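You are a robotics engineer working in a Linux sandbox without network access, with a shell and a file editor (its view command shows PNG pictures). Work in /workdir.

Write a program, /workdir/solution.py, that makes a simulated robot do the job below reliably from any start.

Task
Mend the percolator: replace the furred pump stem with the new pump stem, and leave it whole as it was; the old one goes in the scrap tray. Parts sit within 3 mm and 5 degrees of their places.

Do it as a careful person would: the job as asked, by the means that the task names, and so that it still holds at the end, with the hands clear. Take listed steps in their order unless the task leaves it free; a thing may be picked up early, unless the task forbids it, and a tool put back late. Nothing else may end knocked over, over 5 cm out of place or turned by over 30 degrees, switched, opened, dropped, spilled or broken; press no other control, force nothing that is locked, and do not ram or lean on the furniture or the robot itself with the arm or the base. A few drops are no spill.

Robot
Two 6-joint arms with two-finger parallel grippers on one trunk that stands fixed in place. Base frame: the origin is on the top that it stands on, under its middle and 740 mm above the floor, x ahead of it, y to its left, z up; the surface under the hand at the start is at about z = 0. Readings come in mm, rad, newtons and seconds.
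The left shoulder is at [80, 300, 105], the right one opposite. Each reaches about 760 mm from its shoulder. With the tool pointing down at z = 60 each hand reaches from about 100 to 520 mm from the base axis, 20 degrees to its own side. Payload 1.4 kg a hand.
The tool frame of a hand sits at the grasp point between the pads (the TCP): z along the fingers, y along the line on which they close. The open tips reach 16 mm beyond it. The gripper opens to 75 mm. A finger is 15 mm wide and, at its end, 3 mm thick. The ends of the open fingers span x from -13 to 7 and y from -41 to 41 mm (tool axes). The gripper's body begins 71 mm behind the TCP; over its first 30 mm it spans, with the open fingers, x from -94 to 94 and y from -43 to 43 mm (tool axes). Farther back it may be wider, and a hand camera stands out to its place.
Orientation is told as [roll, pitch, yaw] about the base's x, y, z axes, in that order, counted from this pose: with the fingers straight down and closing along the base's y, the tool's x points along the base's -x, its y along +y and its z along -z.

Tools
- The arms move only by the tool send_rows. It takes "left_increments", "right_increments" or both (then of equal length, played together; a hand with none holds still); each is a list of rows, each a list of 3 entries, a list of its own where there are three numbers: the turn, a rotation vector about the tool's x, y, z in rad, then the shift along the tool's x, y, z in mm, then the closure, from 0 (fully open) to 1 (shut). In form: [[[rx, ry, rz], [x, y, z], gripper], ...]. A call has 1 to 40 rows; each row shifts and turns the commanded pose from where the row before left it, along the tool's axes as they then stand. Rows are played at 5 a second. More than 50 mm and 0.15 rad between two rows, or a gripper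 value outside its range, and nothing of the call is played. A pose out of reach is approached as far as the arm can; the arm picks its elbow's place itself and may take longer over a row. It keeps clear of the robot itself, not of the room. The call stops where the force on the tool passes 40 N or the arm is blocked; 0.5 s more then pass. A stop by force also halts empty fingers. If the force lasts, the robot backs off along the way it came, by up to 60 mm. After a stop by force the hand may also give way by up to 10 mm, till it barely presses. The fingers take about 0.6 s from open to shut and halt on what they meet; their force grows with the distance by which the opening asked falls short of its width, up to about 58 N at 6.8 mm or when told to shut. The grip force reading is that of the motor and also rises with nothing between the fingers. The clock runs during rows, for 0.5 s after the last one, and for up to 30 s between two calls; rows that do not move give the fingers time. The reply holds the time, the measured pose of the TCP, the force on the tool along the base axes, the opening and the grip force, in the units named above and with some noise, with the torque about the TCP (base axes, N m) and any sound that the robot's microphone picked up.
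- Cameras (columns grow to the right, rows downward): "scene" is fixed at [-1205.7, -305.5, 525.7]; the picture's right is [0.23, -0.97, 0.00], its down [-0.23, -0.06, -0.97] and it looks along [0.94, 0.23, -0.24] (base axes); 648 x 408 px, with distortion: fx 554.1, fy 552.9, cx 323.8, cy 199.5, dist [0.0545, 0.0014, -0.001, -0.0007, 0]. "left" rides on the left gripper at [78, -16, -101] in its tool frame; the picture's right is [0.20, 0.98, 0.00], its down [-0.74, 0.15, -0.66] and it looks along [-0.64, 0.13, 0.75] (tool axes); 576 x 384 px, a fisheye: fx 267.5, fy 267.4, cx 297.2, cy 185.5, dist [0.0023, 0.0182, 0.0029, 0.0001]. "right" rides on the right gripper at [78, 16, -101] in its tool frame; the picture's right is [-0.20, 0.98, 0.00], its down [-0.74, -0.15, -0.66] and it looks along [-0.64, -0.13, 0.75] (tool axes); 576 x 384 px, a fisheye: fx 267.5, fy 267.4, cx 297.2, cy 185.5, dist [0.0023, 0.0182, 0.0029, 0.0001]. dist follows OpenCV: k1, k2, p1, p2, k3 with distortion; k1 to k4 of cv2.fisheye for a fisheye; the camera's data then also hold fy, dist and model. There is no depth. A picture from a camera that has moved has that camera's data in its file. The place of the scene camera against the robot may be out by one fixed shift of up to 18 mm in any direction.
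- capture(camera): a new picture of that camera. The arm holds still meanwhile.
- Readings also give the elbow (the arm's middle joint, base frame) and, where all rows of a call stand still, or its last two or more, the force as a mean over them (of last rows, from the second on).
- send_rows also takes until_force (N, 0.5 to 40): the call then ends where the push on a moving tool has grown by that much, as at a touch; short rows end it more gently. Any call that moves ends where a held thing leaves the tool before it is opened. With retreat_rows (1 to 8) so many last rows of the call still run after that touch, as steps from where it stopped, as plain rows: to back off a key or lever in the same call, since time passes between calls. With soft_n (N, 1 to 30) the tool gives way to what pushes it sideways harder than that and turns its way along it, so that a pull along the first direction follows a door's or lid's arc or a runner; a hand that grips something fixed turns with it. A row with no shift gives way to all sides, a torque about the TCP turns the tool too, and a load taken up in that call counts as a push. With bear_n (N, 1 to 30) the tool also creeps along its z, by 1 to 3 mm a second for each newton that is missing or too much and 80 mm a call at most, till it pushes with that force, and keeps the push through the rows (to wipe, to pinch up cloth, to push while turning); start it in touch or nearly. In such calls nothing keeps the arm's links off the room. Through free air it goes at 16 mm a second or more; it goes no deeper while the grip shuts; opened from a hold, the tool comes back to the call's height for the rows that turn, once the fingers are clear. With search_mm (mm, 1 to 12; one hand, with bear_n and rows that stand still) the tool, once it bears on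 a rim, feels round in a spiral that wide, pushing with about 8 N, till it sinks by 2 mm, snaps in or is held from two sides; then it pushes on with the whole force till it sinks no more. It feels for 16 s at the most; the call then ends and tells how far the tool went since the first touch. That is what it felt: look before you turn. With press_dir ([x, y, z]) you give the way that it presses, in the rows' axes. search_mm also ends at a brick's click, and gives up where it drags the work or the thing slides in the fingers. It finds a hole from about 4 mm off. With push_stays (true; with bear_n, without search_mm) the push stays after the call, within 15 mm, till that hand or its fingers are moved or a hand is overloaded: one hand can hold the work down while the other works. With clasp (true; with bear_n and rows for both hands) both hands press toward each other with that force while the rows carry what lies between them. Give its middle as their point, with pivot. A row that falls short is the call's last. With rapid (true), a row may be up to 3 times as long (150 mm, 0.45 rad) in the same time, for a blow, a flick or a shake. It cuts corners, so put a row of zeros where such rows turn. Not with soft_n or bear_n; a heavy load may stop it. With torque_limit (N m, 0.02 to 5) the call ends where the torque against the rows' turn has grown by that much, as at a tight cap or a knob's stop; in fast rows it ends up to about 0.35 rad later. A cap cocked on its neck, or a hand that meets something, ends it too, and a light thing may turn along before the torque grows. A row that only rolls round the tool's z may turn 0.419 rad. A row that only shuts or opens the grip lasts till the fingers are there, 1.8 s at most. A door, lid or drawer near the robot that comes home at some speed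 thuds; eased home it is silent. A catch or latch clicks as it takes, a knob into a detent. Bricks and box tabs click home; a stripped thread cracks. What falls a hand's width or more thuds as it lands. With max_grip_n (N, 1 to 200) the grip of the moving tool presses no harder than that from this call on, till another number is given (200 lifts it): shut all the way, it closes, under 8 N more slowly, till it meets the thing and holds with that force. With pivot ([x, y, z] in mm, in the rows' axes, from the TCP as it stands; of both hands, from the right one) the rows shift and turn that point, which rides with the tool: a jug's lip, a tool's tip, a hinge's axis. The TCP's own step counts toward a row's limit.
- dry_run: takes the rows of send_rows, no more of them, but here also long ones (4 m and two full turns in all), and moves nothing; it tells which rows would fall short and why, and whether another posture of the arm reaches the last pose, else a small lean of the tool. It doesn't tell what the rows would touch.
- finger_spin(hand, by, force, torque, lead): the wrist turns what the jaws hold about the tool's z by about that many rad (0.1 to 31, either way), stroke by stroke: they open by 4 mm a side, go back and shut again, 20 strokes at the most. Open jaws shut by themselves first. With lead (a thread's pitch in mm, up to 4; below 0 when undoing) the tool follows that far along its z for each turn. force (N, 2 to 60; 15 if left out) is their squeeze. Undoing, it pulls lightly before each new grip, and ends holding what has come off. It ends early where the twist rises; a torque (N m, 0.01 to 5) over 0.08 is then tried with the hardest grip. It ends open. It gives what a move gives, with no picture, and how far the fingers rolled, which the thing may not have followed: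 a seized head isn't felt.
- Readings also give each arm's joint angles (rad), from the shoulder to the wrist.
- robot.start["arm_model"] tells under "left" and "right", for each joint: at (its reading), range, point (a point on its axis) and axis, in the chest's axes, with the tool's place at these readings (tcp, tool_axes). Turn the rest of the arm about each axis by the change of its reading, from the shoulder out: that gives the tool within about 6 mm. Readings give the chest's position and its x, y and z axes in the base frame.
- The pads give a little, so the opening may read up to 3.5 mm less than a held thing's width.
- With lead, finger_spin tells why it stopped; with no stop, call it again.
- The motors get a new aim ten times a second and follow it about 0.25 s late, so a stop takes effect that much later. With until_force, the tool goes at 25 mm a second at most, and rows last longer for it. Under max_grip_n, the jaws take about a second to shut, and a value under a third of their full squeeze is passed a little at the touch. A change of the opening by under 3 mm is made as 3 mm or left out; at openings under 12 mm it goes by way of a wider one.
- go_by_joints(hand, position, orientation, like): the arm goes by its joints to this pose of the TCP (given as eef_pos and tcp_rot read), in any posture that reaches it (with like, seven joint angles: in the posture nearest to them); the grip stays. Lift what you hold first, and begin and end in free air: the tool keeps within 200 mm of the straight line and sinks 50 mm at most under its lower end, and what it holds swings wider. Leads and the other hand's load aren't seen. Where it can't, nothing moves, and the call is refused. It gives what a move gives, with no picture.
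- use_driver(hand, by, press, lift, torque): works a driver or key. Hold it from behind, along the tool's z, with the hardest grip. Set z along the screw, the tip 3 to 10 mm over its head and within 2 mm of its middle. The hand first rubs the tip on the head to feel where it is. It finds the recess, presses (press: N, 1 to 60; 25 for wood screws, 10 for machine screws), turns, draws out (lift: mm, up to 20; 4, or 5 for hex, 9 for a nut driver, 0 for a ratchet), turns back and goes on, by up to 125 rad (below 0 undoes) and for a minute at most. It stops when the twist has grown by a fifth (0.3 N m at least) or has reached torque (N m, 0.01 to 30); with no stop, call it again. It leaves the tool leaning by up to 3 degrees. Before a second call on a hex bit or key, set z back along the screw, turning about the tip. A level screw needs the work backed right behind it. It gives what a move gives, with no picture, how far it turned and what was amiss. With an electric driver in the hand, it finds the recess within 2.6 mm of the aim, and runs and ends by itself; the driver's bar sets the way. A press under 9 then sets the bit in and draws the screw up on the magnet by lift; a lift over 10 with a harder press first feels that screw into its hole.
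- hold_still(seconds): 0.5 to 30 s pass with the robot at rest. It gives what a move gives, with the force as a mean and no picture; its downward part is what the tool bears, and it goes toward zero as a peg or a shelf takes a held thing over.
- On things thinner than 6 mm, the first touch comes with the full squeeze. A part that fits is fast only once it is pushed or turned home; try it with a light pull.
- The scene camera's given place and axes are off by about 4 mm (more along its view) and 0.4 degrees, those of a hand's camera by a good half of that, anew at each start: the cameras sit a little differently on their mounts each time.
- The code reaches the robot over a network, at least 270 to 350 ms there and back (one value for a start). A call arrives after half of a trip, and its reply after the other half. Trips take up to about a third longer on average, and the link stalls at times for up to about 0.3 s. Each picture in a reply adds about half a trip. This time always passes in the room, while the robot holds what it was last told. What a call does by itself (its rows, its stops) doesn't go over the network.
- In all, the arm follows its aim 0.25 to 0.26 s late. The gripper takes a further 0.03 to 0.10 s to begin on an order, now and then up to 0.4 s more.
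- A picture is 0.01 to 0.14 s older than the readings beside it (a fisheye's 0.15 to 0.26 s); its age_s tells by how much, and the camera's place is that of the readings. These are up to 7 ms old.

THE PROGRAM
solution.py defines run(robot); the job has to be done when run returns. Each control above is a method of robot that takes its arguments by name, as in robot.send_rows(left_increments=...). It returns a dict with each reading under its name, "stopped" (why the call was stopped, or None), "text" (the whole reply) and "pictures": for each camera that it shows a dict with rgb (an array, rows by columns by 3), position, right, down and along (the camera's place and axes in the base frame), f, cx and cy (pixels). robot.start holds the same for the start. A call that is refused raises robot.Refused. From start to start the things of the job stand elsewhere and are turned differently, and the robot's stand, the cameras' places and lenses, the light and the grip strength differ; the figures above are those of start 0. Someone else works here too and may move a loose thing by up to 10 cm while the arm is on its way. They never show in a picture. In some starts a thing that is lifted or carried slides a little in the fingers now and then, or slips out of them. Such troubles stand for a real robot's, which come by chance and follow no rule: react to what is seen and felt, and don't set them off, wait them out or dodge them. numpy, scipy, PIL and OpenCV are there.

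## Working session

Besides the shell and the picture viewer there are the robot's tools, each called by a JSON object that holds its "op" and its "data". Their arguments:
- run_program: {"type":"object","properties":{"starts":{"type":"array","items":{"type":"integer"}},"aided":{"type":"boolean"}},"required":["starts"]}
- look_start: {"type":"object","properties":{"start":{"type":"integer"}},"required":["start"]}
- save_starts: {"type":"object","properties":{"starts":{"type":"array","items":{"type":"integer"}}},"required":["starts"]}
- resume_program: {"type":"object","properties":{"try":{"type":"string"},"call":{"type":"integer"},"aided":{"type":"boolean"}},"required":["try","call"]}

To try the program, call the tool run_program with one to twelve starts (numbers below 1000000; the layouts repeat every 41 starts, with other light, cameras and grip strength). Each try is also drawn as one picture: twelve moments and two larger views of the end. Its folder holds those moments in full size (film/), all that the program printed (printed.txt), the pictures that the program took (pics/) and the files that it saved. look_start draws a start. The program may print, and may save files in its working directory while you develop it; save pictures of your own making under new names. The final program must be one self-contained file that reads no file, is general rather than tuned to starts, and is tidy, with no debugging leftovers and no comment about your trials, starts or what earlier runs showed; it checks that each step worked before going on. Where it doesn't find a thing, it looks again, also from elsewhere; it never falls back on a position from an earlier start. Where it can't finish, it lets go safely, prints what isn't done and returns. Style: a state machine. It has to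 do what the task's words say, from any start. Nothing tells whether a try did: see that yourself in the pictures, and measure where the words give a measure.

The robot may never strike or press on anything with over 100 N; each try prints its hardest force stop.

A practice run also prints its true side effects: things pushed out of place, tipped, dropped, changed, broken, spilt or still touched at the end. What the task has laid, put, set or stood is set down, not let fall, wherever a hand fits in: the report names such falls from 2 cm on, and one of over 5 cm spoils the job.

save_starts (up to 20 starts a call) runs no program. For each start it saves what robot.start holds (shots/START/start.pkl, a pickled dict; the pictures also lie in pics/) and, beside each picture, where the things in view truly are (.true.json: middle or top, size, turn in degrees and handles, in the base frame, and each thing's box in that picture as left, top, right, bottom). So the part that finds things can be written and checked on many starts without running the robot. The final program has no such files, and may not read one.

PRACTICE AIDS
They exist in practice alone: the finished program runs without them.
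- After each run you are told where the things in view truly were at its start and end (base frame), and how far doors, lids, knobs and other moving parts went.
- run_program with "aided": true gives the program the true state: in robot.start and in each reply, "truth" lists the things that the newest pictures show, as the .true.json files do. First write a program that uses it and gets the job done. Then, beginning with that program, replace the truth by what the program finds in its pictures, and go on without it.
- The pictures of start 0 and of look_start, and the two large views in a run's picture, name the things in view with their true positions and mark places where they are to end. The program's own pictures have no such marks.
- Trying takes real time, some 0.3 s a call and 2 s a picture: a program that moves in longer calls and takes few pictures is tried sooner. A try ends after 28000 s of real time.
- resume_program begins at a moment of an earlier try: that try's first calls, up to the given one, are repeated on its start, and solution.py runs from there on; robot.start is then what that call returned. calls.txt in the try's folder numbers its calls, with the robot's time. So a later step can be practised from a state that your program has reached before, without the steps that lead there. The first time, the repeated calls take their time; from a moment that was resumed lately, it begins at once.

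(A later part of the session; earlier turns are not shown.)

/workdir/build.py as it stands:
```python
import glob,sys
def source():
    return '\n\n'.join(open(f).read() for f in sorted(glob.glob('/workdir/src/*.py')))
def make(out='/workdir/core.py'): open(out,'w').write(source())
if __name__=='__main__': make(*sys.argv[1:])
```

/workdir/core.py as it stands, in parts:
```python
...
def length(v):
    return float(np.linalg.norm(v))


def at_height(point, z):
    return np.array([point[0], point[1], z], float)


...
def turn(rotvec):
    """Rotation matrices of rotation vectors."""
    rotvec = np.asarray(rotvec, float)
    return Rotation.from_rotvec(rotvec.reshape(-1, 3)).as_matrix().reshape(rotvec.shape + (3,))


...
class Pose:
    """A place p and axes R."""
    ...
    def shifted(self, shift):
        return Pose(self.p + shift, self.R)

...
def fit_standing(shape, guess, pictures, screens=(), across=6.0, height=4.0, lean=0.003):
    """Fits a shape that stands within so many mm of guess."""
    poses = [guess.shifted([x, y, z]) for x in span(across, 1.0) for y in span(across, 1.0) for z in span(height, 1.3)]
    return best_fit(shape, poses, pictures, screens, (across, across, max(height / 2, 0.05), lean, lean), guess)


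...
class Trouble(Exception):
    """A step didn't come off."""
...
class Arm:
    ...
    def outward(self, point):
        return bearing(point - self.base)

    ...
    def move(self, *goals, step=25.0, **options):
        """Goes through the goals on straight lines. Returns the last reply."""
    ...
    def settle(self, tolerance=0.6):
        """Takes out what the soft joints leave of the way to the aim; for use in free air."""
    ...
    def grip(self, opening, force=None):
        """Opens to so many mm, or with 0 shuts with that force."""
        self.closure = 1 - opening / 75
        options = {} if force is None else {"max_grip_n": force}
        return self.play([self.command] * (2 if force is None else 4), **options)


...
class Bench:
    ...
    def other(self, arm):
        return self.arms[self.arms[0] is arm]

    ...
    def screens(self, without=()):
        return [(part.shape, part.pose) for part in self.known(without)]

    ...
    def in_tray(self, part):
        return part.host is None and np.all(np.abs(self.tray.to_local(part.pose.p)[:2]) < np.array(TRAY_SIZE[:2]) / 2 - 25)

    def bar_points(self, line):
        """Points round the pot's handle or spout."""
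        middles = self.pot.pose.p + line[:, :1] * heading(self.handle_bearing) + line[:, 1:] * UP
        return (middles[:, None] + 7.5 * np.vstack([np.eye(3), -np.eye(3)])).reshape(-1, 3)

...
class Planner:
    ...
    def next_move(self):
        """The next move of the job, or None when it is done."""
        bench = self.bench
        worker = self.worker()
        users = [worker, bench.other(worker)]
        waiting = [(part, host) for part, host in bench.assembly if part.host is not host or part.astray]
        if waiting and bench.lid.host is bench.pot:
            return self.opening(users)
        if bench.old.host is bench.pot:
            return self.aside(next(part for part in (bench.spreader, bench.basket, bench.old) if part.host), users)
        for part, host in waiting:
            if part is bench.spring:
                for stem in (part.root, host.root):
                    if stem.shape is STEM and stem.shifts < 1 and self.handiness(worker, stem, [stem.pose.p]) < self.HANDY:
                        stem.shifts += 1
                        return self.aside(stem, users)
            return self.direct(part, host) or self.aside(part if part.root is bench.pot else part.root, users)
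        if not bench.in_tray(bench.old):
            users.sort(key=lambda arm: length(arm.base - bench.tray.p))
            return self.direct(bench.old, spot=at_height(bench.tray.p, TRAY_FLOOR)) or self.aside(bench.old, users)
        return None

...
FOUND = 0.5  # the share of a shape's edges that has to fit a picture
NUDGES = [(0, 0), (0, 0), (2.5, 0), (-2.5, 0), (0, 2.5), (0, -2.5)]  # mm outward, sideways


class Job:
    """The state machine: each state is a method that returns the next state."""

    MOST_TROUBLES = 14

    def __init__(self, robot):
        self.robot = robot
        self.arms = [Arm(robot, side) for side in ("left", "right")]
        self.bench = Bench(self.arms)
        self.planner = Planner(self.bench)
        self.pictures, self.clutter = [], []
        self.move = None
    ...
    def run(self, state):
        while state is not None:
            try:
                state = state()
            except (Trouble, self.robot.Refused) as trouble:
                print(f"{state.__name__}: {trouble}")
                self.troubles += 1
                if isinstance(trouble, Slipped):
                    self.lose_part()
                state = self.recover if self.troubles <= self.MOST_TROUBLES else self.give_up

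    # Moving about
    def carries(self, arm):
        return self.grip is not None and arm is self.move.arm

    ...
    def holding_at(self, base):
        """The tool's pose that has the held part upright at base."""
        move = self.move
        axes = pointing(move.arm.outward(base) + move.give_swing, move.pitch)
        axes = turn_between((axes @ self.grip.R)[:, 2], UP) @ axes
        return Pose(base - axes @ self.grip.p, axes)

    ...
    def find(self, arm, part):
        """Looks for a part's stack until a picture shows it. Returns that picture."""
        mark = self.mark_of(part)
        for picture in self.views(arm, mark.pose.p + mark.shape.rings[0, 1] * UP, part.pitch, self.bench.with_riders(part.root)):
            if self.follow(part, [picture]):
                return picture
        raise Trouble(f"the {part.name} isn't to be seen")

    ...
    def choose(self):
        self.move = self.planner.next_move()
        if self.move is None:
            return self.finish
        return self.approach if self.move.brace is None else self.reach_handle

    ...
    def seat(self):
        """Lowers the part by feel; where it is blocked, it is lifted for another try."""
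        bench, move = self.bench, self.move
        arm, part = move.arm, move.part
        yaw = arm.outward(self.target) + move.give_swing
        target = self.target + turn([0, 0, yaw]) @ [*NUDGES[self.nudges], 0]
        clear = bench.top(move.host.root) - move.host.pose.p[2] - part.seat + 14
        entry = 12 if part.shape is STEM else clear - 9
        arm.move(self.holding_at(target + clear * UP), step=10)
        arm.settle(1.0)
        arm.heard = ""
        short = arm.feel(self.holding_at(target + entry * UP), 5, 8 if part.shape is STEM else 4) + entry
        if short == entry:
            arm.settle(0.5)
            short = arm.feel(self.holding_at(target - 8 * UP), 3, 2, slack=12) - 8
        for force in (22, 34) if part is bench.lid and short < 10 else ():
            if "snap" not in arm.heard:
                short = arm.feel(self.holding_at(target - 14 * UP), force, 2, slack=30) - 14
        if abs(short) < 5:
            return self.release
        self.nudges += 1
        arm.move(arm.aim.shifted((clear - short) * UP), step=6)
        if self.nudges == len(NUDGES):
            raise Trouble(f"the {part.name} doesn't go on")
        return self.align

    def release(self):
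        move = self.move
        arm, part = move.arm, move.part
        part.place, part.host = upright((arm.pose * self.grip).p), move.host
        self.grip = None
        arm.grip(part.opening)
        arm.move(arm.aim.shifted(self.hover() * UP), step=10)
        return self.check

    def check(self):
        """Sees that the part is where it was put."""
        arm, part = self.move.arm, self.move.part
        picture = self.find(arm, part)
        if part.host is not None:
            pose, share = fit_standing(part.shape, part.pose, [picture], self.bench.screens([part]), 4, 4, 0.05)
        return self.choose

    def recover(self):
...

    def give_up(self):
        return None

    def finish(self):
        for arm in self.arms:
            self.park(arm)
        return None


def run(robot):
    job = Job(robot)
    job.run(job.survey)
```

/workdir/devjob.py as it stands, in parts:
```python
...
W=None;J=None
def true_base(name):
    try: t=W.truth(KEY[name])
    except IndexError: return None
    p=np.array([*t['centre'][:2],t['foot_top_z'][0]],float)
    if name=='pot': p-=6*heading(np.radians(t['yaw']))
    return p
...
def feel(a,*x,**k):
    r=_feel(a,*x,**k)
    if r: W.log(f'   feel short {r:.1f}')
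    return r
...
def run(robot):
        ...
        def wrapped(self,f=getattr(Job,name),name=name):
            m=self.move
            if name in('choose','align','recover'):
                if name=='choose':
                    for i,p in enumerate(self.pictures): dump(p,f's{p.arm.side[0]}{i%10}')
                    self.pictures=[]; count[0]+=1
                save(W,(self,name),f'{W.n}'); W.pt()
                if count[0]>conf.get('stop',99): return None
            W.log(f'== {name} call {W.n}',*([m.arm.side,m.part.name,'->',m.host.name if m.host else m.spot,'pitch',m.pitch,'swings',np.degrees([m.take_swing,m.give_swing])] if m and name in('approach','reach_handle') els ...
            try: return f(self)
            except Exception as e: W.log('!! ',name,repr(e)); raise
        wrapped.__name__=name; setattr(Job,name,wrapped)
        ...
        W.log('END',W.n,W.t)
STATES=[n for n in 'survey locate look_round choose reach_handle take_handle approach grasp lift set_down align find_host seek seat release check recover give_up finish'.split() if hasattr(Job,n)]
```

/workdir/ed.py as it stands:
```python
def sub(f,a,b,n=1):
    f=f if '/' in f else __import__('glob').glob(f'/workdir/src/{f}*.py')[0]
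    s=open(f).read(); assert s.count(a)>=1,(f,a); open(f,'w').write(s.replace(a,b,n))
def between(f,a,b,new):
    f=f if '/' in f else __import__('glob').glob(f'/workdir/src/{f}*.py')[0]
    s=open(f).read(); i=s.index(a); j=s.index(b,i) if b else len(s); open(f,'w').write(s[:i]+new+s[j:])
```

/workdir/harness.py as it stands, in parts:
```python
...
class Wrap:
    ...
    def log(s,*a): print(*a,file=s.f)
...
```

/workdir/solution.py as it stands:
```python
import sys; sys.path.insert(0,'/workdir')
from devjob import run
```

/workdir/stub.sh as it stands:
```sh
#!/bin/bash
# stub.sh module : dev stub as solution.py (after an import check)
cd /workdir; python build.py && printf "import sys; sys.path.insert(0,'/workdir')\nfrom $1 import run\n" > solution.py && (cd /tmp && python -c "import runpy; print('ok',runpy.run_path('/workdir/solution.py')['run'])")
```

```bash
cd /workdir && cat ed.py && cat > e1.py <<'E'
from ed import *
between('60','NUDGES = ','\n\n\nclass Job','''NUDGES = [(0, 0), (-2.2, 0), (2.2, 0), (0, 0), (0, 2.2), (0, -2.2), (-4.4, 0), (4.4, 0)]  # mm outward, sideways''') if False else None
sub('60','NUDGES = [(0, 0), (0, 0), (2.5, 0), (-2.5, 0), (0, 2.5), (0, -2.5)]','NUDGES = [(0, 0), (-2.2, 0), (2.2, 0), (0, 0), (0, 2.2), (0, -2.2), (-4.4, 0), (4.4, 0)]')
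sub('60','''                state = self.recover if self.troubles <= self.MOST_TROUBLES else self.give_up
''','''                if state == self.give_up:
                    break
                state = self.recover if self.troubles <= self.MOST_TROUBLES + 3 else self.give_up
        undone = self.bench.undone()
        print("Not done: " + "; ".join(undone) if undone else "The percolator is mended.")
''')
sub('60','''        self.move = self.planner.next_move()
        if self.move is None:''','''        self.move = self.planner.next_move() if self.troubles <= self.MOST_TROUBLES else None
        if self.move is None:''')
sub('60','''        self.troubles += 1
        if self.troubles > self.MOST_TROUBLES:
            return self.give_up
        self.find(self.bench.other(move.arm), move.host)''','''        self.troubles += 1
        if self.troubles > self.MOST_TROUBLES:
            raise Trouble(f"the {move.host.name} can't be made out")
        self.find(self.bench.other(move.arm), move.host)''')
sub('60','''        arm.heard = ""
        short = arm.feel(self.holding_at(target + entry * UP), 5, 8 if part.shape is STEM else 4) + entry
        if short == entry:
            arm.settle(0.5)
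            short = arm.feel(self.holding_at(target - 8 * UP), 3, 2, slack=12) - 8
        for force in (22, 34) if part is bench.lid and short < 10 else ():
            if "snap" not in arm.heard:
                short = arm.feel(self.holding_at(target - 14 * UP), force, 2, slack=30) - 14
        if abs(short) < 5:
            return self.release
        self.nudges += 1
        arm.move(arm.aim.shifted((clear - short) * UP), step=6)
        if self.nudges == len(NUDGES):
            raise Trouble(f"the {part.name} doesn't go on")
        return self.align
''','''        arm.heard = ""
        if not arm.feel(self.holding_at(target + entry * UP), 5, 8 if part.shape is STEM else 4):
            arm.settle(0.5)
            arm.feel(self.holding_at(target - 8 * UP), 3, 2, slack=12)
        short = (arm.pose * self.grip).p[2] - target[2]
        if part is bench.lid and (short < 7 or "snap" in arm.heard):
            return self.press_lid
        if abs(short) < 5.5:
            return self.release
        self.nudges += 1
        arm.move(arm.aim.shifted((clear - short) * UP), step=6)
        if self.nudges == len(NUDGES):
            raise Trouble(f"the {part.name} doesn't go on")
        return self.align

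    def press_lid(self):
        """Pushes the lid till it is heard to snap home."""
        arm = self.move.arm
        touch = arm.pose
        for force in (22, 34):
            if "snap" not in arm.heard:
                arm.feel(touch.shifted(-0.8 * force * UP), force, 2, slack=30)
        self.move.part.astray = "snap" not in arm.heard
        self.troubles += 3 * self.move.part.astray
        arm.move(arm.pose.shifted(1.5 * UP), step=8)
        return self.release
''')
sub('60','''        if part.host is not None:
            pose, share = fit_standing(part.shape, part.pose, [picture], self.bench.screens([part]), 4, 4, 0.05)
        return self.choose
''','''        if part.host is not None and part.shape is not SPRING:
            pose, share = fit_standing(part.shape, part.pose, [picture], self.bench.screens([part]), 4, 4, 0.05)
            if share < 0.3 or length(pose.p - part.pose.p) > 8:
                part.astray = True
                raise Trouble(f"the {part.name} isn't in its seat")
        return self.choose
''')
sub('60','''    def give_up(self):
        return None
''','''    def give_up(self):
        """Lowers what is held till it rests, lets go and lifts the hands."""
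        for arm in self.arms:
            if self.carries(arm):
                arm.feel(arm.pose.shifted(-((arm.pose * self.grip).p[2] + 10) * UP), 4, 5)
            if self.carries(arm) or arm is self.holder:
                arm.grip(arm.width + 24)
            if arm.pose.p[2] < 170:
                arm.feel(Pose(at_height(arm.pose.p, 175), arm.aim.R), 10, 10)
        return None
''')
sub('50','''    def bar_points(self, line):''','''    def waiting(self):
        """The parts that have yet to go into their seats, each with its host."""
        return [(part, host) for part, host in self.assembly if part.host is not host or part.astray]

    def undone(self):
        lines = [f"the {part.name} isn't seated on the {host.name}" for part, host in self.waiting()]
        return lines + ["the furred stem isn't in the scrap tray"] * (not self.in_tray(self.old))

    def bar_points(self, line):''')
sub('55','''        waiting = [(part, host) for part, host in bench.assembly if part.host is not host or part.astray]
''','''        waiting = bench.waiting()
''')
E
python e1.py && sed -i 's/seek seat release/seek seat press_lid release/' devjob.py && python - <<'E'
s=open('/workdir/devjob.py').read()
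s=s.replace("""            try: return f(self)
""","""            if name=='seat':
                held=(m.arm.pose*self.grip).p; th=true_base(m.part.name); tt=true_base(m.host.name)
                if th is not None and tt is not None:
                    d=(held-th)-(self.target-tt); d=turn([0,0,-(m.arm.outward(self.target)+m.give_swing)])@d
                    W.log(f'   REL {m.part.name.split()[0]} out {d[0]:.1f} side {d[1]:.1f} pitch {m.pitch} nudge {self.nudges}')
            try: return f(self)
""")
open('/workdir/devjob.py','w').write(s)
E
./stub.sh devjob
```

```text
def sub(f,a,b,n=1):
    f=f if '/' in f else __import__('glob').glob(f'/workdir/src/{f}*.py')[0]
    s=open(f).read(); assert s.count(a)>=1,(f,a); open(f,'w').write(s.replace(a,b,n))
def between(f,a,b,new):
    f=f if '/' in f else __import__('glob').glob(f'/workdir/src/{f}*.py')[0]
    s=open(f).read(); i=s.index(a); j=s.index(b,i) if b else len(s); open(f,'w').write(s[:i]+new+s[j:])
ok <function run at 0x7f7e734ed580>
```

{"op": "run_program", "data": {"starts": [1,4,5,7,9,10,11,12,14,15,16,17], "aided": true}}

```text
start 1: the program ran to its end; ended at 611 s after 310 calls; force stops 0; side effects: none; picture: runs/025_start1/film.png
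truly, at the start (base frame, mm): percolator pot middle [376.0, 170.0, 63.0], turned -85.0 degrees; new pump stem middle [196.0, 8.0, 69.0], turned -50.0 degrees; spreader plate middle [376.0, 175.0, 122.0], turned -85.0 degrees; percolator lid middle [376.0, 175.0, 143.0], turned -85.0 degrees; furred pump stem middle [376.0, 175.0, 73.0], turned -85.0 degrees; perc scrap top [400.0, -200.0, 4.0], turned -90.0 degrees; scrap tray middle [400.0, -200.0, 14.0], turned -90.0 degrees; percolator leaflet middle [634.0, 63.0, 133.0], turned -91.0 degrees; coffee can middle [720.0, -400.0, 70.0], turned -100.0 degrees
truly, at the end (base frame, mm): percolator pot middle [377.0, 169.0, 63.0], turned -85.0 degrees; new pump stem middle [378.0, 176.0, 73.0], turned -6.0 degrees; spreader plate middle [378.0, 176.0, 122.0], turned -88.0 degrees; percolator lid middle [376.0, 175.0, 143.0], turned -92.0 degrees; furred pump stem middle [405.0, -199.0, 73.0], turned -154.0 degrees; perc scrap top [400.0, -200.0, 4.0], turned -90.0 degrees; scrap tray middle [400.0, -200.0, 14.0], turned -90.0 degrees
The percolator is mended.

start 4: the program ran to its end; ended at 594 s after 262 calls; force stops 0; side effects: none; picture: runs/025_start4/film.png
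truly, at the start (base frame, mm): percolator pot middle [281.0, 106.0, 63.0], turned -29.0 degrees; new pump stem middle [242.0, -50.0, 69.0], turned -68.0 degrees; percolator lid middle [276.0, 109.0, 143.0], turned -29.0 degrees; perc scrap top [400.0, -200.0, 4.0], turned -90.0 degrees; scrap tray middle [400.0, -200.0, 14.0], turned -90.0 degrees; percolator leaflet middle [619.0, 173.0, 133.0], turned -98.0 degrees; coffee can middle [720.0, -400.0, 70.0], turned -100.0 degrees
truly, at the end (base frame, mm): percolator pot middle [280.0, 107.0, 63.0], turned -28.0 degrees; percolator lid middle [274.0, 109.0, 143.0], turned -27.0 degrees; furred pump stem middle [401.0, -204.0, 73.0], turned -42.0 degrees; perc scrap top [400.0, -200.0, 4.0], turned -90.0 degrees; scrap tray middle [400.0, -200.0, 14.0], turned -90.0 degrees; coffee can middle [720.0, -400.0, 70.0], turned -100.0 degrees; percolator leaflet middle [619.0, 173.0, 133.0], turned -98.0 degrees
set_down: the furred stem didn't meet the table
set_down: the left arm has no clear way
set_down: the left arm has no clear way
set_down: the left arm has no clear way
set_down: the left arm has no clear way
set_down: the left arm has no clear way
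set_down: the left arm has no clear way
set_down: the left arm has no clear way
set_down: the left arm has no clear way
set_down: the left arm has no clear way
set_down: the left arm has no clear way
set_down: the left arm has no clear way
set_down: the left arm has no clear way
set_down: the left arm has no clear way
set_down: the left arm has no clear way
set_down: the left arm has no clear way
set_down: the left arm has no clear way
set_down: the left arm has no clear way
The percolator is mended.

start 5: the program ran to its end; ended at 562 s after 271 calls; force stops 0; side effects: none; picture: runs/025_start5/film.png
truly, at the start (base frame, mm): percolator pot middle [429.0, 186.0, 63.0], turned -97.0 degrees; new pump stem middle [269.0, 100.0, 69.0], turned 21.0 degrees; spreader plate middle [430.0, 192.0, 122.0], turned -97.0 degrees; percolator lid middle [430.0, 192.0, 143.0], turned -97.0 degrees; furred pump stem middle [430.0, 192.0, 73.0], turned -97.0 degrees; perc scrap top [212.0, -141.0, 4.0], turned -135.0 degrees; coffee can middle [297.0, -509.0, 70.0], turned -145.0 degrees; scrap tray middle [212.0, -141.0, 14.0], turned -135.0 degrees; percolator leaflet middle [622.0, -99.0, 133.0], turned -124.0 degrees
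truly, at the end (base frame, mm): percolator pot middle [427.0, 186.0, 63.0], turned -98.0 degrees; percolator lid middle [428.0, 192.0, 143.0], turned -97.0 degrees; furred pump stem middle [210.0, -146.0, 73.0], turned -148.0 degrees; perc scrap top [212.0, -141.0, 4.0], turned -135.0 degrees; coffee can middle [297.0, -509.0, 70.0], turned -145.0 degrees; scrap tray middle [212.0, -141.0, 14.0], turned -135.0 degrees
The percolator is mended.

start 7: the program ran to its end; ended at 578 s after 290 calls; force stops 0; side effects: none; picture: runs/025_start7/film.png
truly, at the start (base frame, mm): percolator pot middle [259.0, 99.0, 63.0], turned -114.0 degrees; new pump stem middle [103.0, -119.0, 69.0], turned -162.0 degrees; percolator lid middle [261.0, 105.0, 143.0], turned -114.0 degrees; perc scrap top [350.0, -150.0, 4.0], turned -90.0 degrees; percolator leaflet middle [573.0, 304.0, 133.0], turned -88.0 degrees; scrap tray middle [350.0, -150.0, 14.0], turned -90.0 degrees; coffee can middle [670.0, -350.0, 70.0], turned -100.0 degrees
truly, at the end (base frame, mm): percolator pot middle [257.0, 101.0, 63.0], turned -112.0 degrees; spreader plate middle [260.0, 107.0, 122.0], turned -112.0 degrees; percolator lid middle [260.0, 106.0, 143.0], turned -119.0 degrees; furred pump stem middle [351.0, -147.0, 73.0], turned -127.0 degrees; perc scrap top [350.0, -150.0, 4.0], turned -90.0 degrees; scrap tray middle [350.0, -150.0, 14.0], turned -90.0 degrees
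set_down: something slipped from the left hand
The percolator is mended.

start 9: the program ran to its end; ended at 590 s after 283 calls; force stops 0; side effects: none; picture: runs/025_start9/film.png
truly, at the start (base frame, mm): percolator pot middle [282.0, 138.0, 63.0], turned -144.0 degrees; new pump stem middle [246.0, -100.0, 69.0], turned 9.0 degrees; percolator lid middle [286.0, 141.0, 143.0], turned -144.0 degrees; perc scrap top [400.0, -200.0, 4.0], turned -90.0 degrees; scrap tray middle [400.0, -200.0, 14.0], turned -90.0 degrees; percolator leaflet middle [607.0, 261.0, 133.0], turned -71.0 degrees; coffee can middle [720.0, -400.0, 70.0], turned -100.0 degrees
truly, at the end (base frame, mm): percolator pot middle [280.0, 140.0, 63.0], turned -143.0 degrees; new pump stem middle [286.0, 144.0, 73.0], turned 40.0 degrees; spreader plate middle [287.0, 143.0, 122.0], turned -146.0 degrees; percolator lid middle [285.0, 143.0, 143.0], turned -143.0 degrees; furred pump stem middle [403.0, -201.0, 73.0], turned 104.0 degrees; perc scrap top [400.0, -200.0, 4.0], turned -90.0 degrees; scrap tray middle [400.0, -200.0, 14.0], turned -90.0 degrees
The percolator is mended.

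start 10: the program ran to its end; ended at 618 s after 312 calls; force stops 0; side effects: none; picture: runs/025_start10/film.png
truly, at the start (base frame, mm): percolator pot middle [371.0, 117.0, 63.0], turned -96.0 degrees; new pump stem middle [202.0, -281.0, 69.0], turned -11.0 degrees; spreader plate middle [371.0, 123.0, 122.0], turned -96.0 degrees; percolator lid middle [371.0, 123.0, 143.0], turned -96.0 degrees; furred pump stem middle [371.0, 123.0, 73.0], turned -96.0 degrees; perc scrap top [392.0, -136.0, 4.0], turned -14.0 degrees; scrap tray middle [392.0, -136.0, 14.0], turned -14.0 degrees; percolator leaflet middle [625.0, -17.0, 133.0], turned -90.0 degrees; coffee can middle [720.0, -500.0, 70.0], turned -100.0 degrees
truly, at the end (base frame, mm): percolator pot middle [369.0, 119.0, 63.0], turned -97.0 degrees; new pump stem middle [369.0, 124.0, 73.0], turned 35.0 degrees; spreader plate middle [370.0, 124.0, 122.0], turned -97.0 degrees; percolator lid middle [369.0, 125.0, 143.0], turned -98.0 degrees; furred pump stem middle [395.0, -132.0, 73.0], turned -156.0 degrees; perc scrap top [392.0, -136.0, 4.0], turned -15.0 degrees
The percolator is mended.

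start 11: the program ran to its end; ended at 260 s after 117 calls; force stops 0; side effects: none; picture: runs/025_start11/film.png
truly, at the start (base frame, mm): percolator pot middle [312.0, 154.0, 63.0], turned -57.0 degrees; new pump stem middle [289.0, -35.0, 69.0], turned -51.0 degrees; percolator lid middle [309.0, 159.0, 143.0], turned -57.0 degrees; perc scrap top [400.0, -200.0, 4.0], turned -90.0 degrees; scrap tray middle [400.0, -200.0, 14.0], turned -90.0 degrees; percolator leaflet middle [638.0, 266.0, 133.0], turned -101.0 degrees; coffee can middle [720.0, -400.0, 70.0], turned -100.0 degrees
truly, at the end (base frame, mm): percolator pot middle [306.0, 161.0, 63.0], turned -57.0 degrees; new pump stem middle [289.0, -35.0, 69.0], turned -51.0 degrees; grounds basket middle [145.0, -12.0, 20.0], turned -100.0 degrees; spreader plate middle [400.0, 480.0, 8.0], turned 5.0 degrees; percolator lid middle [259.0, 490.0, 24.0], turned 16.0 degrees; perc scrap top [400.0, -200.0, 4.0], turned -90.0 degrees; scrap tray middle [400.0, -200.0, 14.0], turned -90.0 degrees
set_down: the basket didn't meet the table
set_down: the basket didn't meet the table
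set_down: the basket didn't meet the table
recover: there is no way to put the basket aside
recover: there is no way to put the basket aside
recover: there is no way to put the basket aside
recover: there is no way to put the basket aside
recover: there is no way to put the basket aside
recover: there is no way to put the basket aside
recover: there is no way to put the basket aside
recover: there is no way to put the basket aside
recover: there is no way to put the basket aside
recover: there is no way to put the basket aside
recover: there is no way to put the basket aside
recover: there is no way to put the basket aside
recover: there is no way to put the basket aside
recover: there is no way to put the basket aside
recover: there is no way to put the basket aside
Not done: the spring isn't seated on the new stem; the new stem isn't seated on the pot; the basket isn't seated on the new stem; the spreader plate isn't seated on the new stem; the lid isn't seated on the pot; the furred stem isn't in the scrap tray

start 12: the program ran to its end; ended at 591 s after 282 calls; force stops 0; side effects: none; picture: runs/025_start12/film.png
truly, at the start (base frame, mm): percolator pot middle [325.0, 123.0, 63.0], turned -103.0 degrees; new pump stem middle [258.0, -171.0, 69.0], turned 133.0 degrees; spreader plate middle [326.0, 129.0, 122.0], turned -103.0 degrees; percolator lid middle [326.0, 129.0, 143.0], turned -103.0 degrees; perc scrap top [400.0, -200.0, 4.0], turned -90.0 degrees; scrap tray middle [400.0, -200.0, 14.0], turned -90.0 degrees; percolator leaflet middle [599.0, 278.0, 133.0], turned -84.0 degrees; coffee can middle [720.0, -400.0, 70.0], turned -100.0 degrees
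truly, at the end (base frame, mm): percolator pot middle [322.0, 124.0, 63.0], turned -102.0 degrees; percolator lid middle [323.0, 130.0, 143.0], turned -104.0 degrees; furred pump stem middle [403.0, -202.0, 73.0], turned -126.0 degrees; perc scrap top [400.0, -200.0, 4.0], turned -90.0 degrees; scrap tray middle [400.0, -200.0, 14.0], turned -90.0 degrees
The percolator is mended.

start 14: the program ran to its end; ended at 620 s after 278 calls; force stops 0; side effects: none; picture: runs/025_start14/film.png
truly, at the start (base frame, mm): percolator pot middle [348.0, 123.0, 63.0], turned -129.0 degrees; new pump stem middle [215.0, -59.0, 69.0], turned 70.0 degrees; spreader plate middle [352.0, 127.0, 122.0], turned -129.0 degrees; percolator lid middle [352.0, 127.0, 143.0], turned -129.0 degrees; furred pump stem middle [352.0, 127.0, 73.0], turned -129.0 degrees; perc scrap top [400.0, -200.0, 4.0], turned -90.0 degrees; scrap tray middle [400.0, -200.0, 14.0], turned -90.0 degrees; coffee can middle [720.0, -400.0, 70.0], turned -100.0 degrees; percolator leaflet middle [650.0, 27.0, 133.0], turned -75.0 degrees
truly, at the end (base frame, mm): percolator pot middle [350.0, 128.0, 63.0], turned -132.0 degrees; percolator lid middle [354.0, 132.0, 143.0], turned -132.0 degrees; furred pump stem middle [408.0, -203.0, 73.0], turned -159.0 degrees; perc scrap top [400.0, -200.0, 4.0], turned -90.0 degrees; scrap tray middle [400.0, -200.0, 14.0], turned -90.0 degrees; percolator leaflet middle [650.0, 27.0, 133.0], turned -75.0 degrees; coffee can middle [720.0, -400.0, 70.0], turned -100.0 degrees
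set_down: the furred stem didn't meet the table
set_down: the left arm has no clear way
set_down: the left arm has no clear way
set_down: the left arm has no clear way
set_down: the left arm has no clear way
set_down: the left arm has no clear way
set_down: the left arm has no clear way
set_down: the left arm has no clear way
set_down: the left arm has no clear way
set_down: the left arm has no clear way
set_down: the left arm has no clear way
set_down: the left arm has no clear way
set_down: the left arm has no clear way
set_down: the left arm has no clear way
set_down: the left arm has no clear way
set_down: the left arm has no clear way
set_down: the left arm has no clear way
set_down: the left arm has no clear way
The percolator is mended.

start 15: the program ran to its end; ended at 207 s after 110 calls; force stops 0; side effects: none; picture: runs/025_start15/film.png
truly, at the start (base frame, mm): percolator pot middle [292.0, 134.0, 63.0], turned -146.0 degrees; new pump stem middle [208.0, -148.0, 69.0], turned -79.0 degrees; percolator lid middle [297.0, 137.0, 143.0], turned -146.0 degrees; perc scrap top [350.0, -150.0, 4.0], turned -90.0 degrees; scrap tray middle [350.0, -150.0, 14.0], turned -90.0 degrees; coffee can middle [670.0, -350.0, 70.0], turned -100.0 degrees; percolator leaflet middle [610.0, 104.0, 133.0], turned -82.0 degrees
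truly, at the end (base frame, mm): percolator pot middle [292.0, 134.0, 63.0], turned -146.0 degrees; new pump stem middle [208.0, -148.0, 69.0], turned -79.0 degrees; spreader plate middle [297.0, 137.0, 122.0], turned -146.0 degrees; percolator lid middle [297.0, 137.0, 143.0], turned -146.0 degrees; furred pump stem middle [297.0, 137.0, 73.0], turned -146.0 degrees; perc scrap top [350.0, -150.0, 4.0], turned -90.0 degrees; scrap tray middle [350.0, -150.0, 14.0], turned -90.0 degrees
look_round: the pot, the new stem or the tray isn't to be seen
look_round: the pot, the new stem or the tray isn't to be seen
Not done: the spring isn't seated on the new stem; the new stem isn't seated on the pot; the basket isn't seated on the new stem; the spreader plate isn't seated on the new stem; the furred stem isn't in the scrap tray

start 16: the program ran to its end; ended at 337 s after 150 calls; force stops 0; side effects: none; picture: runs/025_start16/film.png
truly, at the start (base frame, mm): percolator pot middle [346.0, 175.0, 63.0], turned -120.0 degrees; new pump stem middle [157.0, 145.0, 69.0], turned 41.0 degrees; spreader plate middle [349.0, 180.0, 122.0], turned -120.0 degrees; percolator lid middle [349.0, 180.0, 143.0], turned -120.0 degrees; furred pump stem middle [349.0, 180.0, 73.0], turned -120.0 degrees; perc scrap top [350.0, -150.0, 4.0], turned -90.0 degrees; scrap tray middle [350.0, -150.0, 14.0], turned -90.0 degrees; percolator leaflet middle [591.0, 281.0, 133.0], turned -95.0 degrees; coffee can middle [670.0, -350.0, 70.0], turned -100.0 degrees
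truly, at the end (base frame, mm): percolator pot middle [344.0, 177.0, 63.0], turned -120.0 degrees; new pump stem middle [101.0, -77.0, 69.0], turned 42.0 degrees; basket spring middle [202.0, -51.0, 63.0], turned -167.0 degrees; grounds basket middle [252.0, 626.0, 20.0], turned -38.0 degrees; percolator lid middle [259.0, 487.0, 24.0], turned -54.0 degrees; furred pump stem middle [202.0, -52.0, 69.0], turned -167.0 degrees; perc scrap top [350.0, -150.0, 4.0], turned -90.0 degrees; scrap tray middle [350.0, -150.0, 14.0], turned -90.0 degrees
approach: the spring isn't to be seen
approach: the spring isn't to be seen
approach: the spring isn't to be seen
approach: the spring isn't to be seen
approach: the spring isn't to be seen
approach: the spring isn't to be seen
approach: the spring isn't to be seen
approach: the spring isn't to be seen
approach: the spring isn't to be seen
approach: the spring isn't to be seen
approach: the spring isn't to be seen
approach: the spring isn't to be seen
approach: the spring isn't to be seen
approach: the spring isn't to be seen
approach: the spring isn't to be seen
Not done: the spring isn't seated on the new stem; the new stem isn't seated on the pot; the basket isn't seated on the new stem; the spreader plate isn't seated on the new stem; the lid isn't seated on the pot; the furred stem isn't in the scrap tray

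start 17: the program ran to its end; ended at 674 s after 321 calls; force stops 0; side effects: none; picture: runs/025_start17/film.png
truly, at the start (base frame, mm): percolator pot middle [293.0, 141.0, 63.0], turned -59.0 degrees; new pump stem middle [200.0, -67.0, 69.0], turned 80.0 degrees; percolator lid middle [290.0, 146.0, 143.0], turned -59.0 degrees; perc scrap top [400.0, -100.0, 4.0], turned -90.0 degrees; percolator leaflet middle [593.0, 349.0, 133.0], turned -94.0 degrees; scrap tray middle [400.0, -100.0, 14.0], turned -90.0 degrees; coffee can middle [720.0, -300.0, 70.0], turned -100.0 degrees
truly, at the end (base frame, mm): percolator pot middle [290.0, 140.0, 63.0], turned -60.0 degrees; new pump stem middle [289.0, 146.0, 73.0], turned 117.0 degrees; spreader plate middle [289.0, 145.0, 122.0], turned -57.0 degrees; percolator lid middle [287.0, 146.0, 143.0], turned -59.0 degrees; furred pump stem middle [405.0, -100.0, 73.0], turned -109.0 degrees; perc scrap top [400.0, -100.0, 4.0], turned -90.0 degrees
set_down: the left arm has no clear way
The percolator is mended.
```

```bash
cd /workdir; for s in 4 14 11; do echo "--- $s"; n=$(grep -n "didn't meet" runs/025_start$s/log.txt | head -1 | cut -d: -f1); sed -n "$((n-24)),$((n))p" runs/025_start$s/log.txt | egrep -v "CHECKPOINT|capture" | cut -c1-230; done
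```

```text
--- 4
== approach call 243 left furred stem -> [ 398. -200.    4.] pitch 55 swings [0. 0.]
244 send l 10  t 524.9 [349.4, 259.2, 183.1] F [-1.3, -0.3, -1.3] w 75.0 0.0
   search_s STEM [429.6 221.6  -3.1] lean [0. 0.] q 0.90 err [-4.4  2.6 -3.1] tilt 0
== grasp call 245
246 send l 7  t 528.1 [432.3, 222.9, 152.6] F [0.0, -0.7, 0.3] w 75.0 0.1
   fit_stan STEM [435.2 219.4  -5.5] lean [ 0.  -0.1] q 0.78 err [ 1.2  0.4 -5.5] tilt 0
248 send l 1  t 530.2 [438.7, 220.9, 150.2] F [-0.7, 0.4, -0.2] w 40.1 0.1
249 send l 8 {'until_force': 5} t 532.7 [437.4, 220.7, 108.9] F [0.2, 0.4, 0.7] w 30.0 0.1
250 send l 1  t 533.8 [438.3, 221.6, 108.4] F [-1.6, 0.3, -0.4] w 30.0 0.1
251 send l 4 {'max_grip_n': 35} t 536.2 [438.7, 221.1, 108.5] F [0.2, 0.0, 0.1] w 5.9 35.0
== lift call 251
252 send l 6 {'until_force': 8} t 538.5 [438.5, 221.5, 143.1] F [0.1, 0.9, -1.6] w 5.9 35.5
   fit_held STEM [434.6 221.   25.9] lean [ 0.8 -0.4] q 0.91 err [ 0.6  1.  -8.1] tilt 0
== set_down call 253
254 send l 34  t 549.5 [342.3, -64.7, 184.3] F [-1.4, 2.5, -1.5] w 5.9 34.9
256 send l 10  t 553.0 [404.5, -191.2, 165.1] F [-1.3, 1.1, -0.7] w 5.9 34.7
   fit_held STEM [ 395.5 -197.6   45.6] lean [ 0.4 -1. ] q 0.91 err [-0.5  0.4 -6.4] tilt 1
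258 send l 3  t 555.0 [404.9, -191.2, 137.9] F [1.0, -1.0, 0.0] w 5.9 35.1
259 send l 10 {'until_force': 4} t 557.9 [405.8, -194.4, 115.7] F [0.2, 0.4, 2.3] w 5.9 34.9
!!  set_down Trouble("the furred stem didn't meet the table")
--- 14
260 send l 12  t 551.2 [285.5, 300.7, 184.2] F [0.9, 0.5, 0.8] w 75.1 0.1
   search_s STEM [369.4 279.5  -1.3] lean [0. 0.] q 0.91 err [-4.6  0.5 -1.3] tilt 0
== grasp call 261
262 send l 7  t 554.5 [368.5, 280.3, 161.1] F [1.3, 1.2, 1.5] w 75.1 0.1
   fit_stan STEM [379.3 278.3  -5. ] lean [0.  0.1] q 0.78 err [ 5.3 -0.7 -5. ] tilt 0
264 send l 1  t 556.8 [379.3, 278.8, 157.1] F [-0.3, -0.2, -0.1] w 35.6 0.1
265 send l 8 {'until_force': 5} t 559.4 [379.9, 277.5, 114.8] F [-0.6, -0.6, 1.5] w 29.5 0.0
266 send l 1  t 560.5 [380.0, 278.1, 115.5] F [0.4, -0.4, -0.5] w 29.5 0.1
267 send l 4 {'max_grip_n': 35} t 563.0 [379.9, 278.2, 115.3] F [-0.2, -0.4, 0.4] w 5.8 35.3
== lift call 267
268 send l 6 {'until_force': 8} t 565.3 [380.0, 278.9, 149.2] F [0.9, 0.2, -1.1] w 5.8 34.9
   fit_held STEM [377.4 279.   26.7] lean [-1.   0.1] q 0.91 err [ 3.4  0.  -8.3] tilt 0
== set_down call 269
270 send l 31  t 575.0 [342.5, -72.6, 189.5] F [1.8, -1.2, 1.2] w 5.8 35.6
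272 send l 8  t 578.3 [407.3, -197.4, 176.3] F [0.0, 0.1, -0.8] w 5.8 35.0
   fit_held STEM [ 404.1 -199.4   48.1] lean [ 0.9 -0.5] q 0.91 err [ 0.1 -4.4 -6.9] tilt 1
274 send l 3  t 580.4 [406.3, -197.9, 146.1] F [0.3, -0.9, -1.0] w 5.8 35.0
275 send l 10 {'until_force': 4} t 583.3 [409.0, -201.4, 124.5] F [0.4, 0.5, 2.9] w 5.8 34.7
   ?? command off 1.3 deg, lag [3.8 0.7 1.8]
!!  set_down Trouble("the furred stem didn't meet the table")
--- 11
== approach call 88 left basket -> [250. 629.   0.] pitch 30 swings [0. 0.]
89 send l 16  t 195.8 [271.7, 193.7, 225.8] F [0.9, -0.3, -0.4] w 74.9 0.0
   search_s POT [300.7 166.7  -0.9] lean [0. 0.] q 0.75 err [-2.   0.7 -0.9] tilt 0
== grasp call 90
91 send l 4  t 198.3 [295.4, 161.2, 181.3] F [0.0, -0.1, 1.4] w 74.9 0.0
   fit_stan BASKET [299.  167.9  74.2] lean [0.3 0.1] q 0.61 err [-2.   0.9 -0.8] tilt 0
93 send l 1  t 200.5 [295.4, 162.7, 179.6] F [-0.7, 0.9, -0.3] w 50.2 0.2
94 send l 10 {'until_force': 5} t 203.5 [296.1, 160.5, 124.3] F [0.9, -0.5, 0.9] w 37.0 0.0
95 send l 1  t 204.6 [296.9, 161.6, 124.3] F [-0.5, 0.5, -0.1] w 37.0 0.0
96 send l 4 {'max_grip_n': 30} t 207.0 [296.8, 161.6, 124.2] F [0.7, 0.8, -0.5] w 12.5 26.5
== lift call 96
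97 send l 13 {'until_force': 8} t 210.9 [296.3, 164.0, 201.8] F [-0.8, 0.3, -1.1] w 12.2 29.7
   fit_held BASKET [300.3 169.2 144.2] lean [-2.6  1.3] q 0.43 err [0.3 1.2 3.2] tilt 1
== set_down call 98
99 send l 37  t 220.0 [238.7, 637.6, 96.7] F [-0.4, -0.9, -1.1] w 12.2 29.3
   fit_held BASKET [247.7 628.1  36.8] lean [-0.7 -1.9] q 0.47 err [-1.3 -0.9  6.8] tilt 1
101 send l 3  t 222.1 [239.1, 638.1, 65.5] F [0.0, -0.1, 1.0] w 12.2 29.7
102 send l 10 {'until_force': 4} t 223.6 [240.8, 641.4, 65.1] F [0.5, 1.2, 0.8] w 12.2 29.9 stopped in row 3 (left hand): TOUCH
103 send l 10 {'until_force': 4} t 225.2 [241.7, 643.0, 65.3] F [0.7, -1.5, 0.3] w 12.2 29.7 stopped in row 3 (left hand): TOUCH
   feel short 27.8
!!  set_down Trouble("the basket didn't meet the table")
```

```bash
cd /workdir && n=$(grep -n "Slipped" runs/025_start7/log.txt | head -1 | cut -d: -f1); sed -n "$((n-16)),$((n+12))p" runs/025_start7/log.txt | egrep -v "CHECKPOINT|capture" | cut -c1-330; echo ---15; grep -E "search_s|handle|^==" runs/025_start15/log.txt | head -30; echo ---16; n=$(grep -n "isn't to be seen" runs/025_start16/log.txt | head -1 | cut -d: -f1); sed -n "$((n-28)),$((n+6))p" runs/025_start16/log.txt | egrep -v "CHECKPOINT|capture" | cut -c1-230
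```

```text
56 send l 1  t 113.2 [254.0, 102.0, 202.1] F [-0.4, 0.4, -0.6] w 52.9 0.0
57 send l 6 {'until_force': 5} t 115.4 [254.5, 101.9, 166.7] F [-1.3, -1.2, 0.9] w 52.9 0.0
58 send l 1  t 116.4 [253.0, 102.3, 166.6] F [0.7, -0.1, 1.2] w 52.9 0.0
59 send l 4 {'max_grip_n': 40} t 118.8 [253.5, 102.6, 166.5] F [0.6, 0.2, 1.3] w 28.4 32.3
== lift call 59
60 send l 6 {'until_force': 25} t 121.0 [253.1, 103.0, 201.6] F [-0.3, 0.7, -1.6] w 28.3 32.1 heard: pop
   fit_held LID [260.  103.5 154.1] lean [ 0.1 -0.2] q 0.87 err [-1.  -1.5  0.1] tilt 1
62 send r 2  t 123.0 [218.9, 19.9, 86.9] F [-0.2, 0.3, -0.5] w 43.7 0.1
63 send r 4  t 124.6 [205.6, -12.2, 115.8] F [0.2, 0.4, 0.3] w 43.7 0.0
64 send r 32  t 132.1 [170.8, -496.4, 226.2] F [-0.5, 0.8, -0.4] w 43.7 0.1
== set_down call 64
65 send l 31  t 139.2 [256.3, 492.1, 91.9] F [0.9, 0.4, 1.0] w 28.4 0.1
   fit_held LID [257.7 488.9  28.6] lean [4.1 4.1] q 0.14 err [-2.3 -0.1 28.6] tilt 0
67 send l 3  t 140.6 [257.2, 493.3, 90.2] F [0.3, -0.6, -0.4] w 0.0 41.3 stopped in row 1 (left hand): the held thing left the tool; the commanded pose is now the measured one
!!  set_down Slipped('something slipped from the left hand')
   T percopot [257.0, 101.0] [0.0, 125.0] t0 | newstem [103.0, -119.0] [0.0, 137.0] t0 | percolid [260.0, 489.0] [0.0, 47.0] t0 | scraptray [350.0, -150.0] [0.0, 28.0] t0 | spreaplat [260.0, 107.0] [115.0, 130.0] t0 | furrestem [260.0, 107.0] [4.0, 141.0] t0 | grounbask [260.0, 107.0] [75.0, 115.0] t0
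== recover call 67
68 send l 2  t 142.2 [257.3, 493.1, 90.4] F [-1.0, 0.0, -0.2] w 52.9 0.1
69 send l 10 {'until_force': 10} t 146.6 [256.9, 492.5, 180.5] F [-0.1, -0.8, -0.9] w 52.9 0.0
   T percopot [257.0, 101.0] [0.0, 125.0] t0 | newstem [103.0, -119.0] [0.0, 137.0] t0 | percolid [260.0, 489.0] [0.0, 47.0] t0 | scraptray [350.0, -150.0] [0.0, 28.0] t0 | spreaplat [260.0, 107.0] [115.0, 130.0] t0 | furrestem [260.0, 107.0] [4.0, 141.0] t0 | grounbask [260.0, 107.0] [75.0, 115.0] t0
== choose call 69
== approach call 69 left spreader plate -> [384.4 417.9   0. ] pitch 30 swings [0. 0.]
70 send l 21  t 152.2 [241.9, 135.9, 221.4] F [-0.2, -0.1, -0.9] w 75.1 0.0
   search_s POT [258.1 105.3  -0.5] lean [0. 0.] q 0.92 err [-1.3 -1.3 -0.5] tilt 0
---15
== survey call 0
== locate call 44
   search_s LID [ 694.6 -361.6  116. ] lean [0. 0.] q 0.58 err [ 397.6 -498.6   -3. ] tilt 0
   handle 250.0 dark 0.05 err 36.0
   search_s STEM [ 670.7 -340.9    0.2] lean [0. 0.] q 0.71 err [ 462.7 -192.9    0.2] tilt 0
== look_round call 44
== locate call 66
   search_s LID [ 694.9 -361.7  115.9] lean [0. 0.] q 0.58 err [ 397.9 -498.7   -3.1] tilt 0
   handle 250.0 dark 0.04 err 36.0
   search_s STEM [ 668.7 -341.1    0.9] lean [0. 0.] q 0.63 err [ 460.7 -193.1    0.9] tilt 0
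== look_round call 66
== locate call 88
   search_s LID [ 602.  -330.   118.3] lean [0. 0.] q 0.46 err [ 305.  -467.    -0.7] tilt 0
== look_round call 88
== locate call 110
   search_s LID [301.6 143.  113.3] lean [0. 0.] q 0.47 err [ 4.6  6.  -5.7] tilt 0
== look_round call 110
== recover call 110
== locate call 110
   search_s LID [301.6 143.  113.3] lean [0. 0.] q 0.47 err [ 4.6  6.  -5.7] tilt 0
== look_round call 110
== give_up call 110
---16
135 send r 1  t 307.2 [143.6, 154.4, 132.1] F [-0.4, -1.5, 0.1] w 29.9 0.1
136 send r 1  t 308.3 [143.6, 154.4, 132.1] F [0.0, -1.9, -0.2] w 29.9 0.0
137 send r 1  t 309.4 [143.6, 154.5, 132.1] F [-0.4, -1.2, -0.4] w 29.9 0.0
138 send r 1  t 310.5 [143.8, 152.9, 130.4] F [-0.1, 1.0, 0.1] w 29.9 0.1
139 send r 4 {'max_grip_n': 35} t 313.0 [143.9, 152.9, 131.3] F [-1.1, -0.8, 0.2] w 5.8 34.7
== lift call 139
140 send r 6 {'until_force': 8} t 315.3 [143.8, 153.1, 166.0] F [-0.1, -0.9, -0.8] w 5.8 35.1
   fit_held STEM [154.2 144.   33.5] lean [-0.2 -0.6] q 0.88 err [-0.8 -1.  -1.5] tilt 1
== set_down call 141
142 send r 12  t 319.2 [90.2, -68.8, 175.9] F [0.1, 0.9, -0.2] w 5.8 34.4
   fit_held STEM [ 99.9 -78.6  45.9] lean [0.3 0.1] q 0.91 err [-1.1 -1.6 -1.1] tilt 1
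144 send r 3  t 321.4 [89.3, -70.5, 144.0] F [-0.9, 1.1, 0.7] w 5.8 34.7
145 send r 10 {'until_force': 4} t 323.8 [89.2, -68.6, 129.0] F [0.6, 0.8, -0.2] w 5.8 35.4 stopped in row 7 (right hand): TOUCH
   feel short 12.8
== release call 145
146 send r 2  t 325.2 [89.2, -68.6, 129.0] F [-0.8, 0.3, 0.6] w 29.5 0.0
147 send r 5  t 327.3 [89.0, -69.8, 169.1] F [0.7, 0.2, -0.7] w 29.5 0.0
== check call 147
148 send r 5  t 329.3 [92.4, -154.7, 190.5] F [-1.2, -0.1, -0.4] w 74.9 0.0
   search_s STEM [199.9 -56.4  -2.8] lean [0. 0.] q 0.85 err [-2.1 -4.4 -2.8] tilt 0
   T percopot [344.0, 177.0] [0.0, 125.0] t0 | newstem [101.0, -77.0] [0.0, 137.0] t0 | spreaplat [399.0, 477.0] [0.0, 15.0] t0 | percolid [259.0, 487.0] [0.0, 47.0] t0 | furrestem [202.0, -52.0] [0.0, 137.0] t0 | scraptray [350.0
== choose call 149
== approach call 149 right spring -> new stem pitch 35 swings [15.  0.]
150 send r 28  t 337.3 [168.0, -502.6, 225.4] F [-0.5, 0.5, -1.3] w 74.9 0.1
!!  approach Trouble("the spring isn't to be seen")
   T percopot [344.0, 177.0] [0.0, 125.0] t0 | newstem [101.0, -77.0] [0.0, 137.0] t0 | spreaplat [399.0, 477.0] [0.0, 15.0] t0 | percolid [259.0, 487.0] [0.0, 47.0] t0 | furrestem [202.0, -52.0] [0.0, 137.0] t0 | scraptray [350.0
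== recover call 150
   T percopot [344.0, 177.0] [0.0, 125.0] t0 | newstem [101.0, -77.0] [0.0, 137.0] t0 | spreaplat [399.0, 477.0] [0.0, 15.0] t0 | percolid [259.0, 487.0] [0.0, 47.0] t0 | furrestem [202.0, -52.0] [0.0, 137.0] t0 | scraptray [350.0
== choose call 150
```

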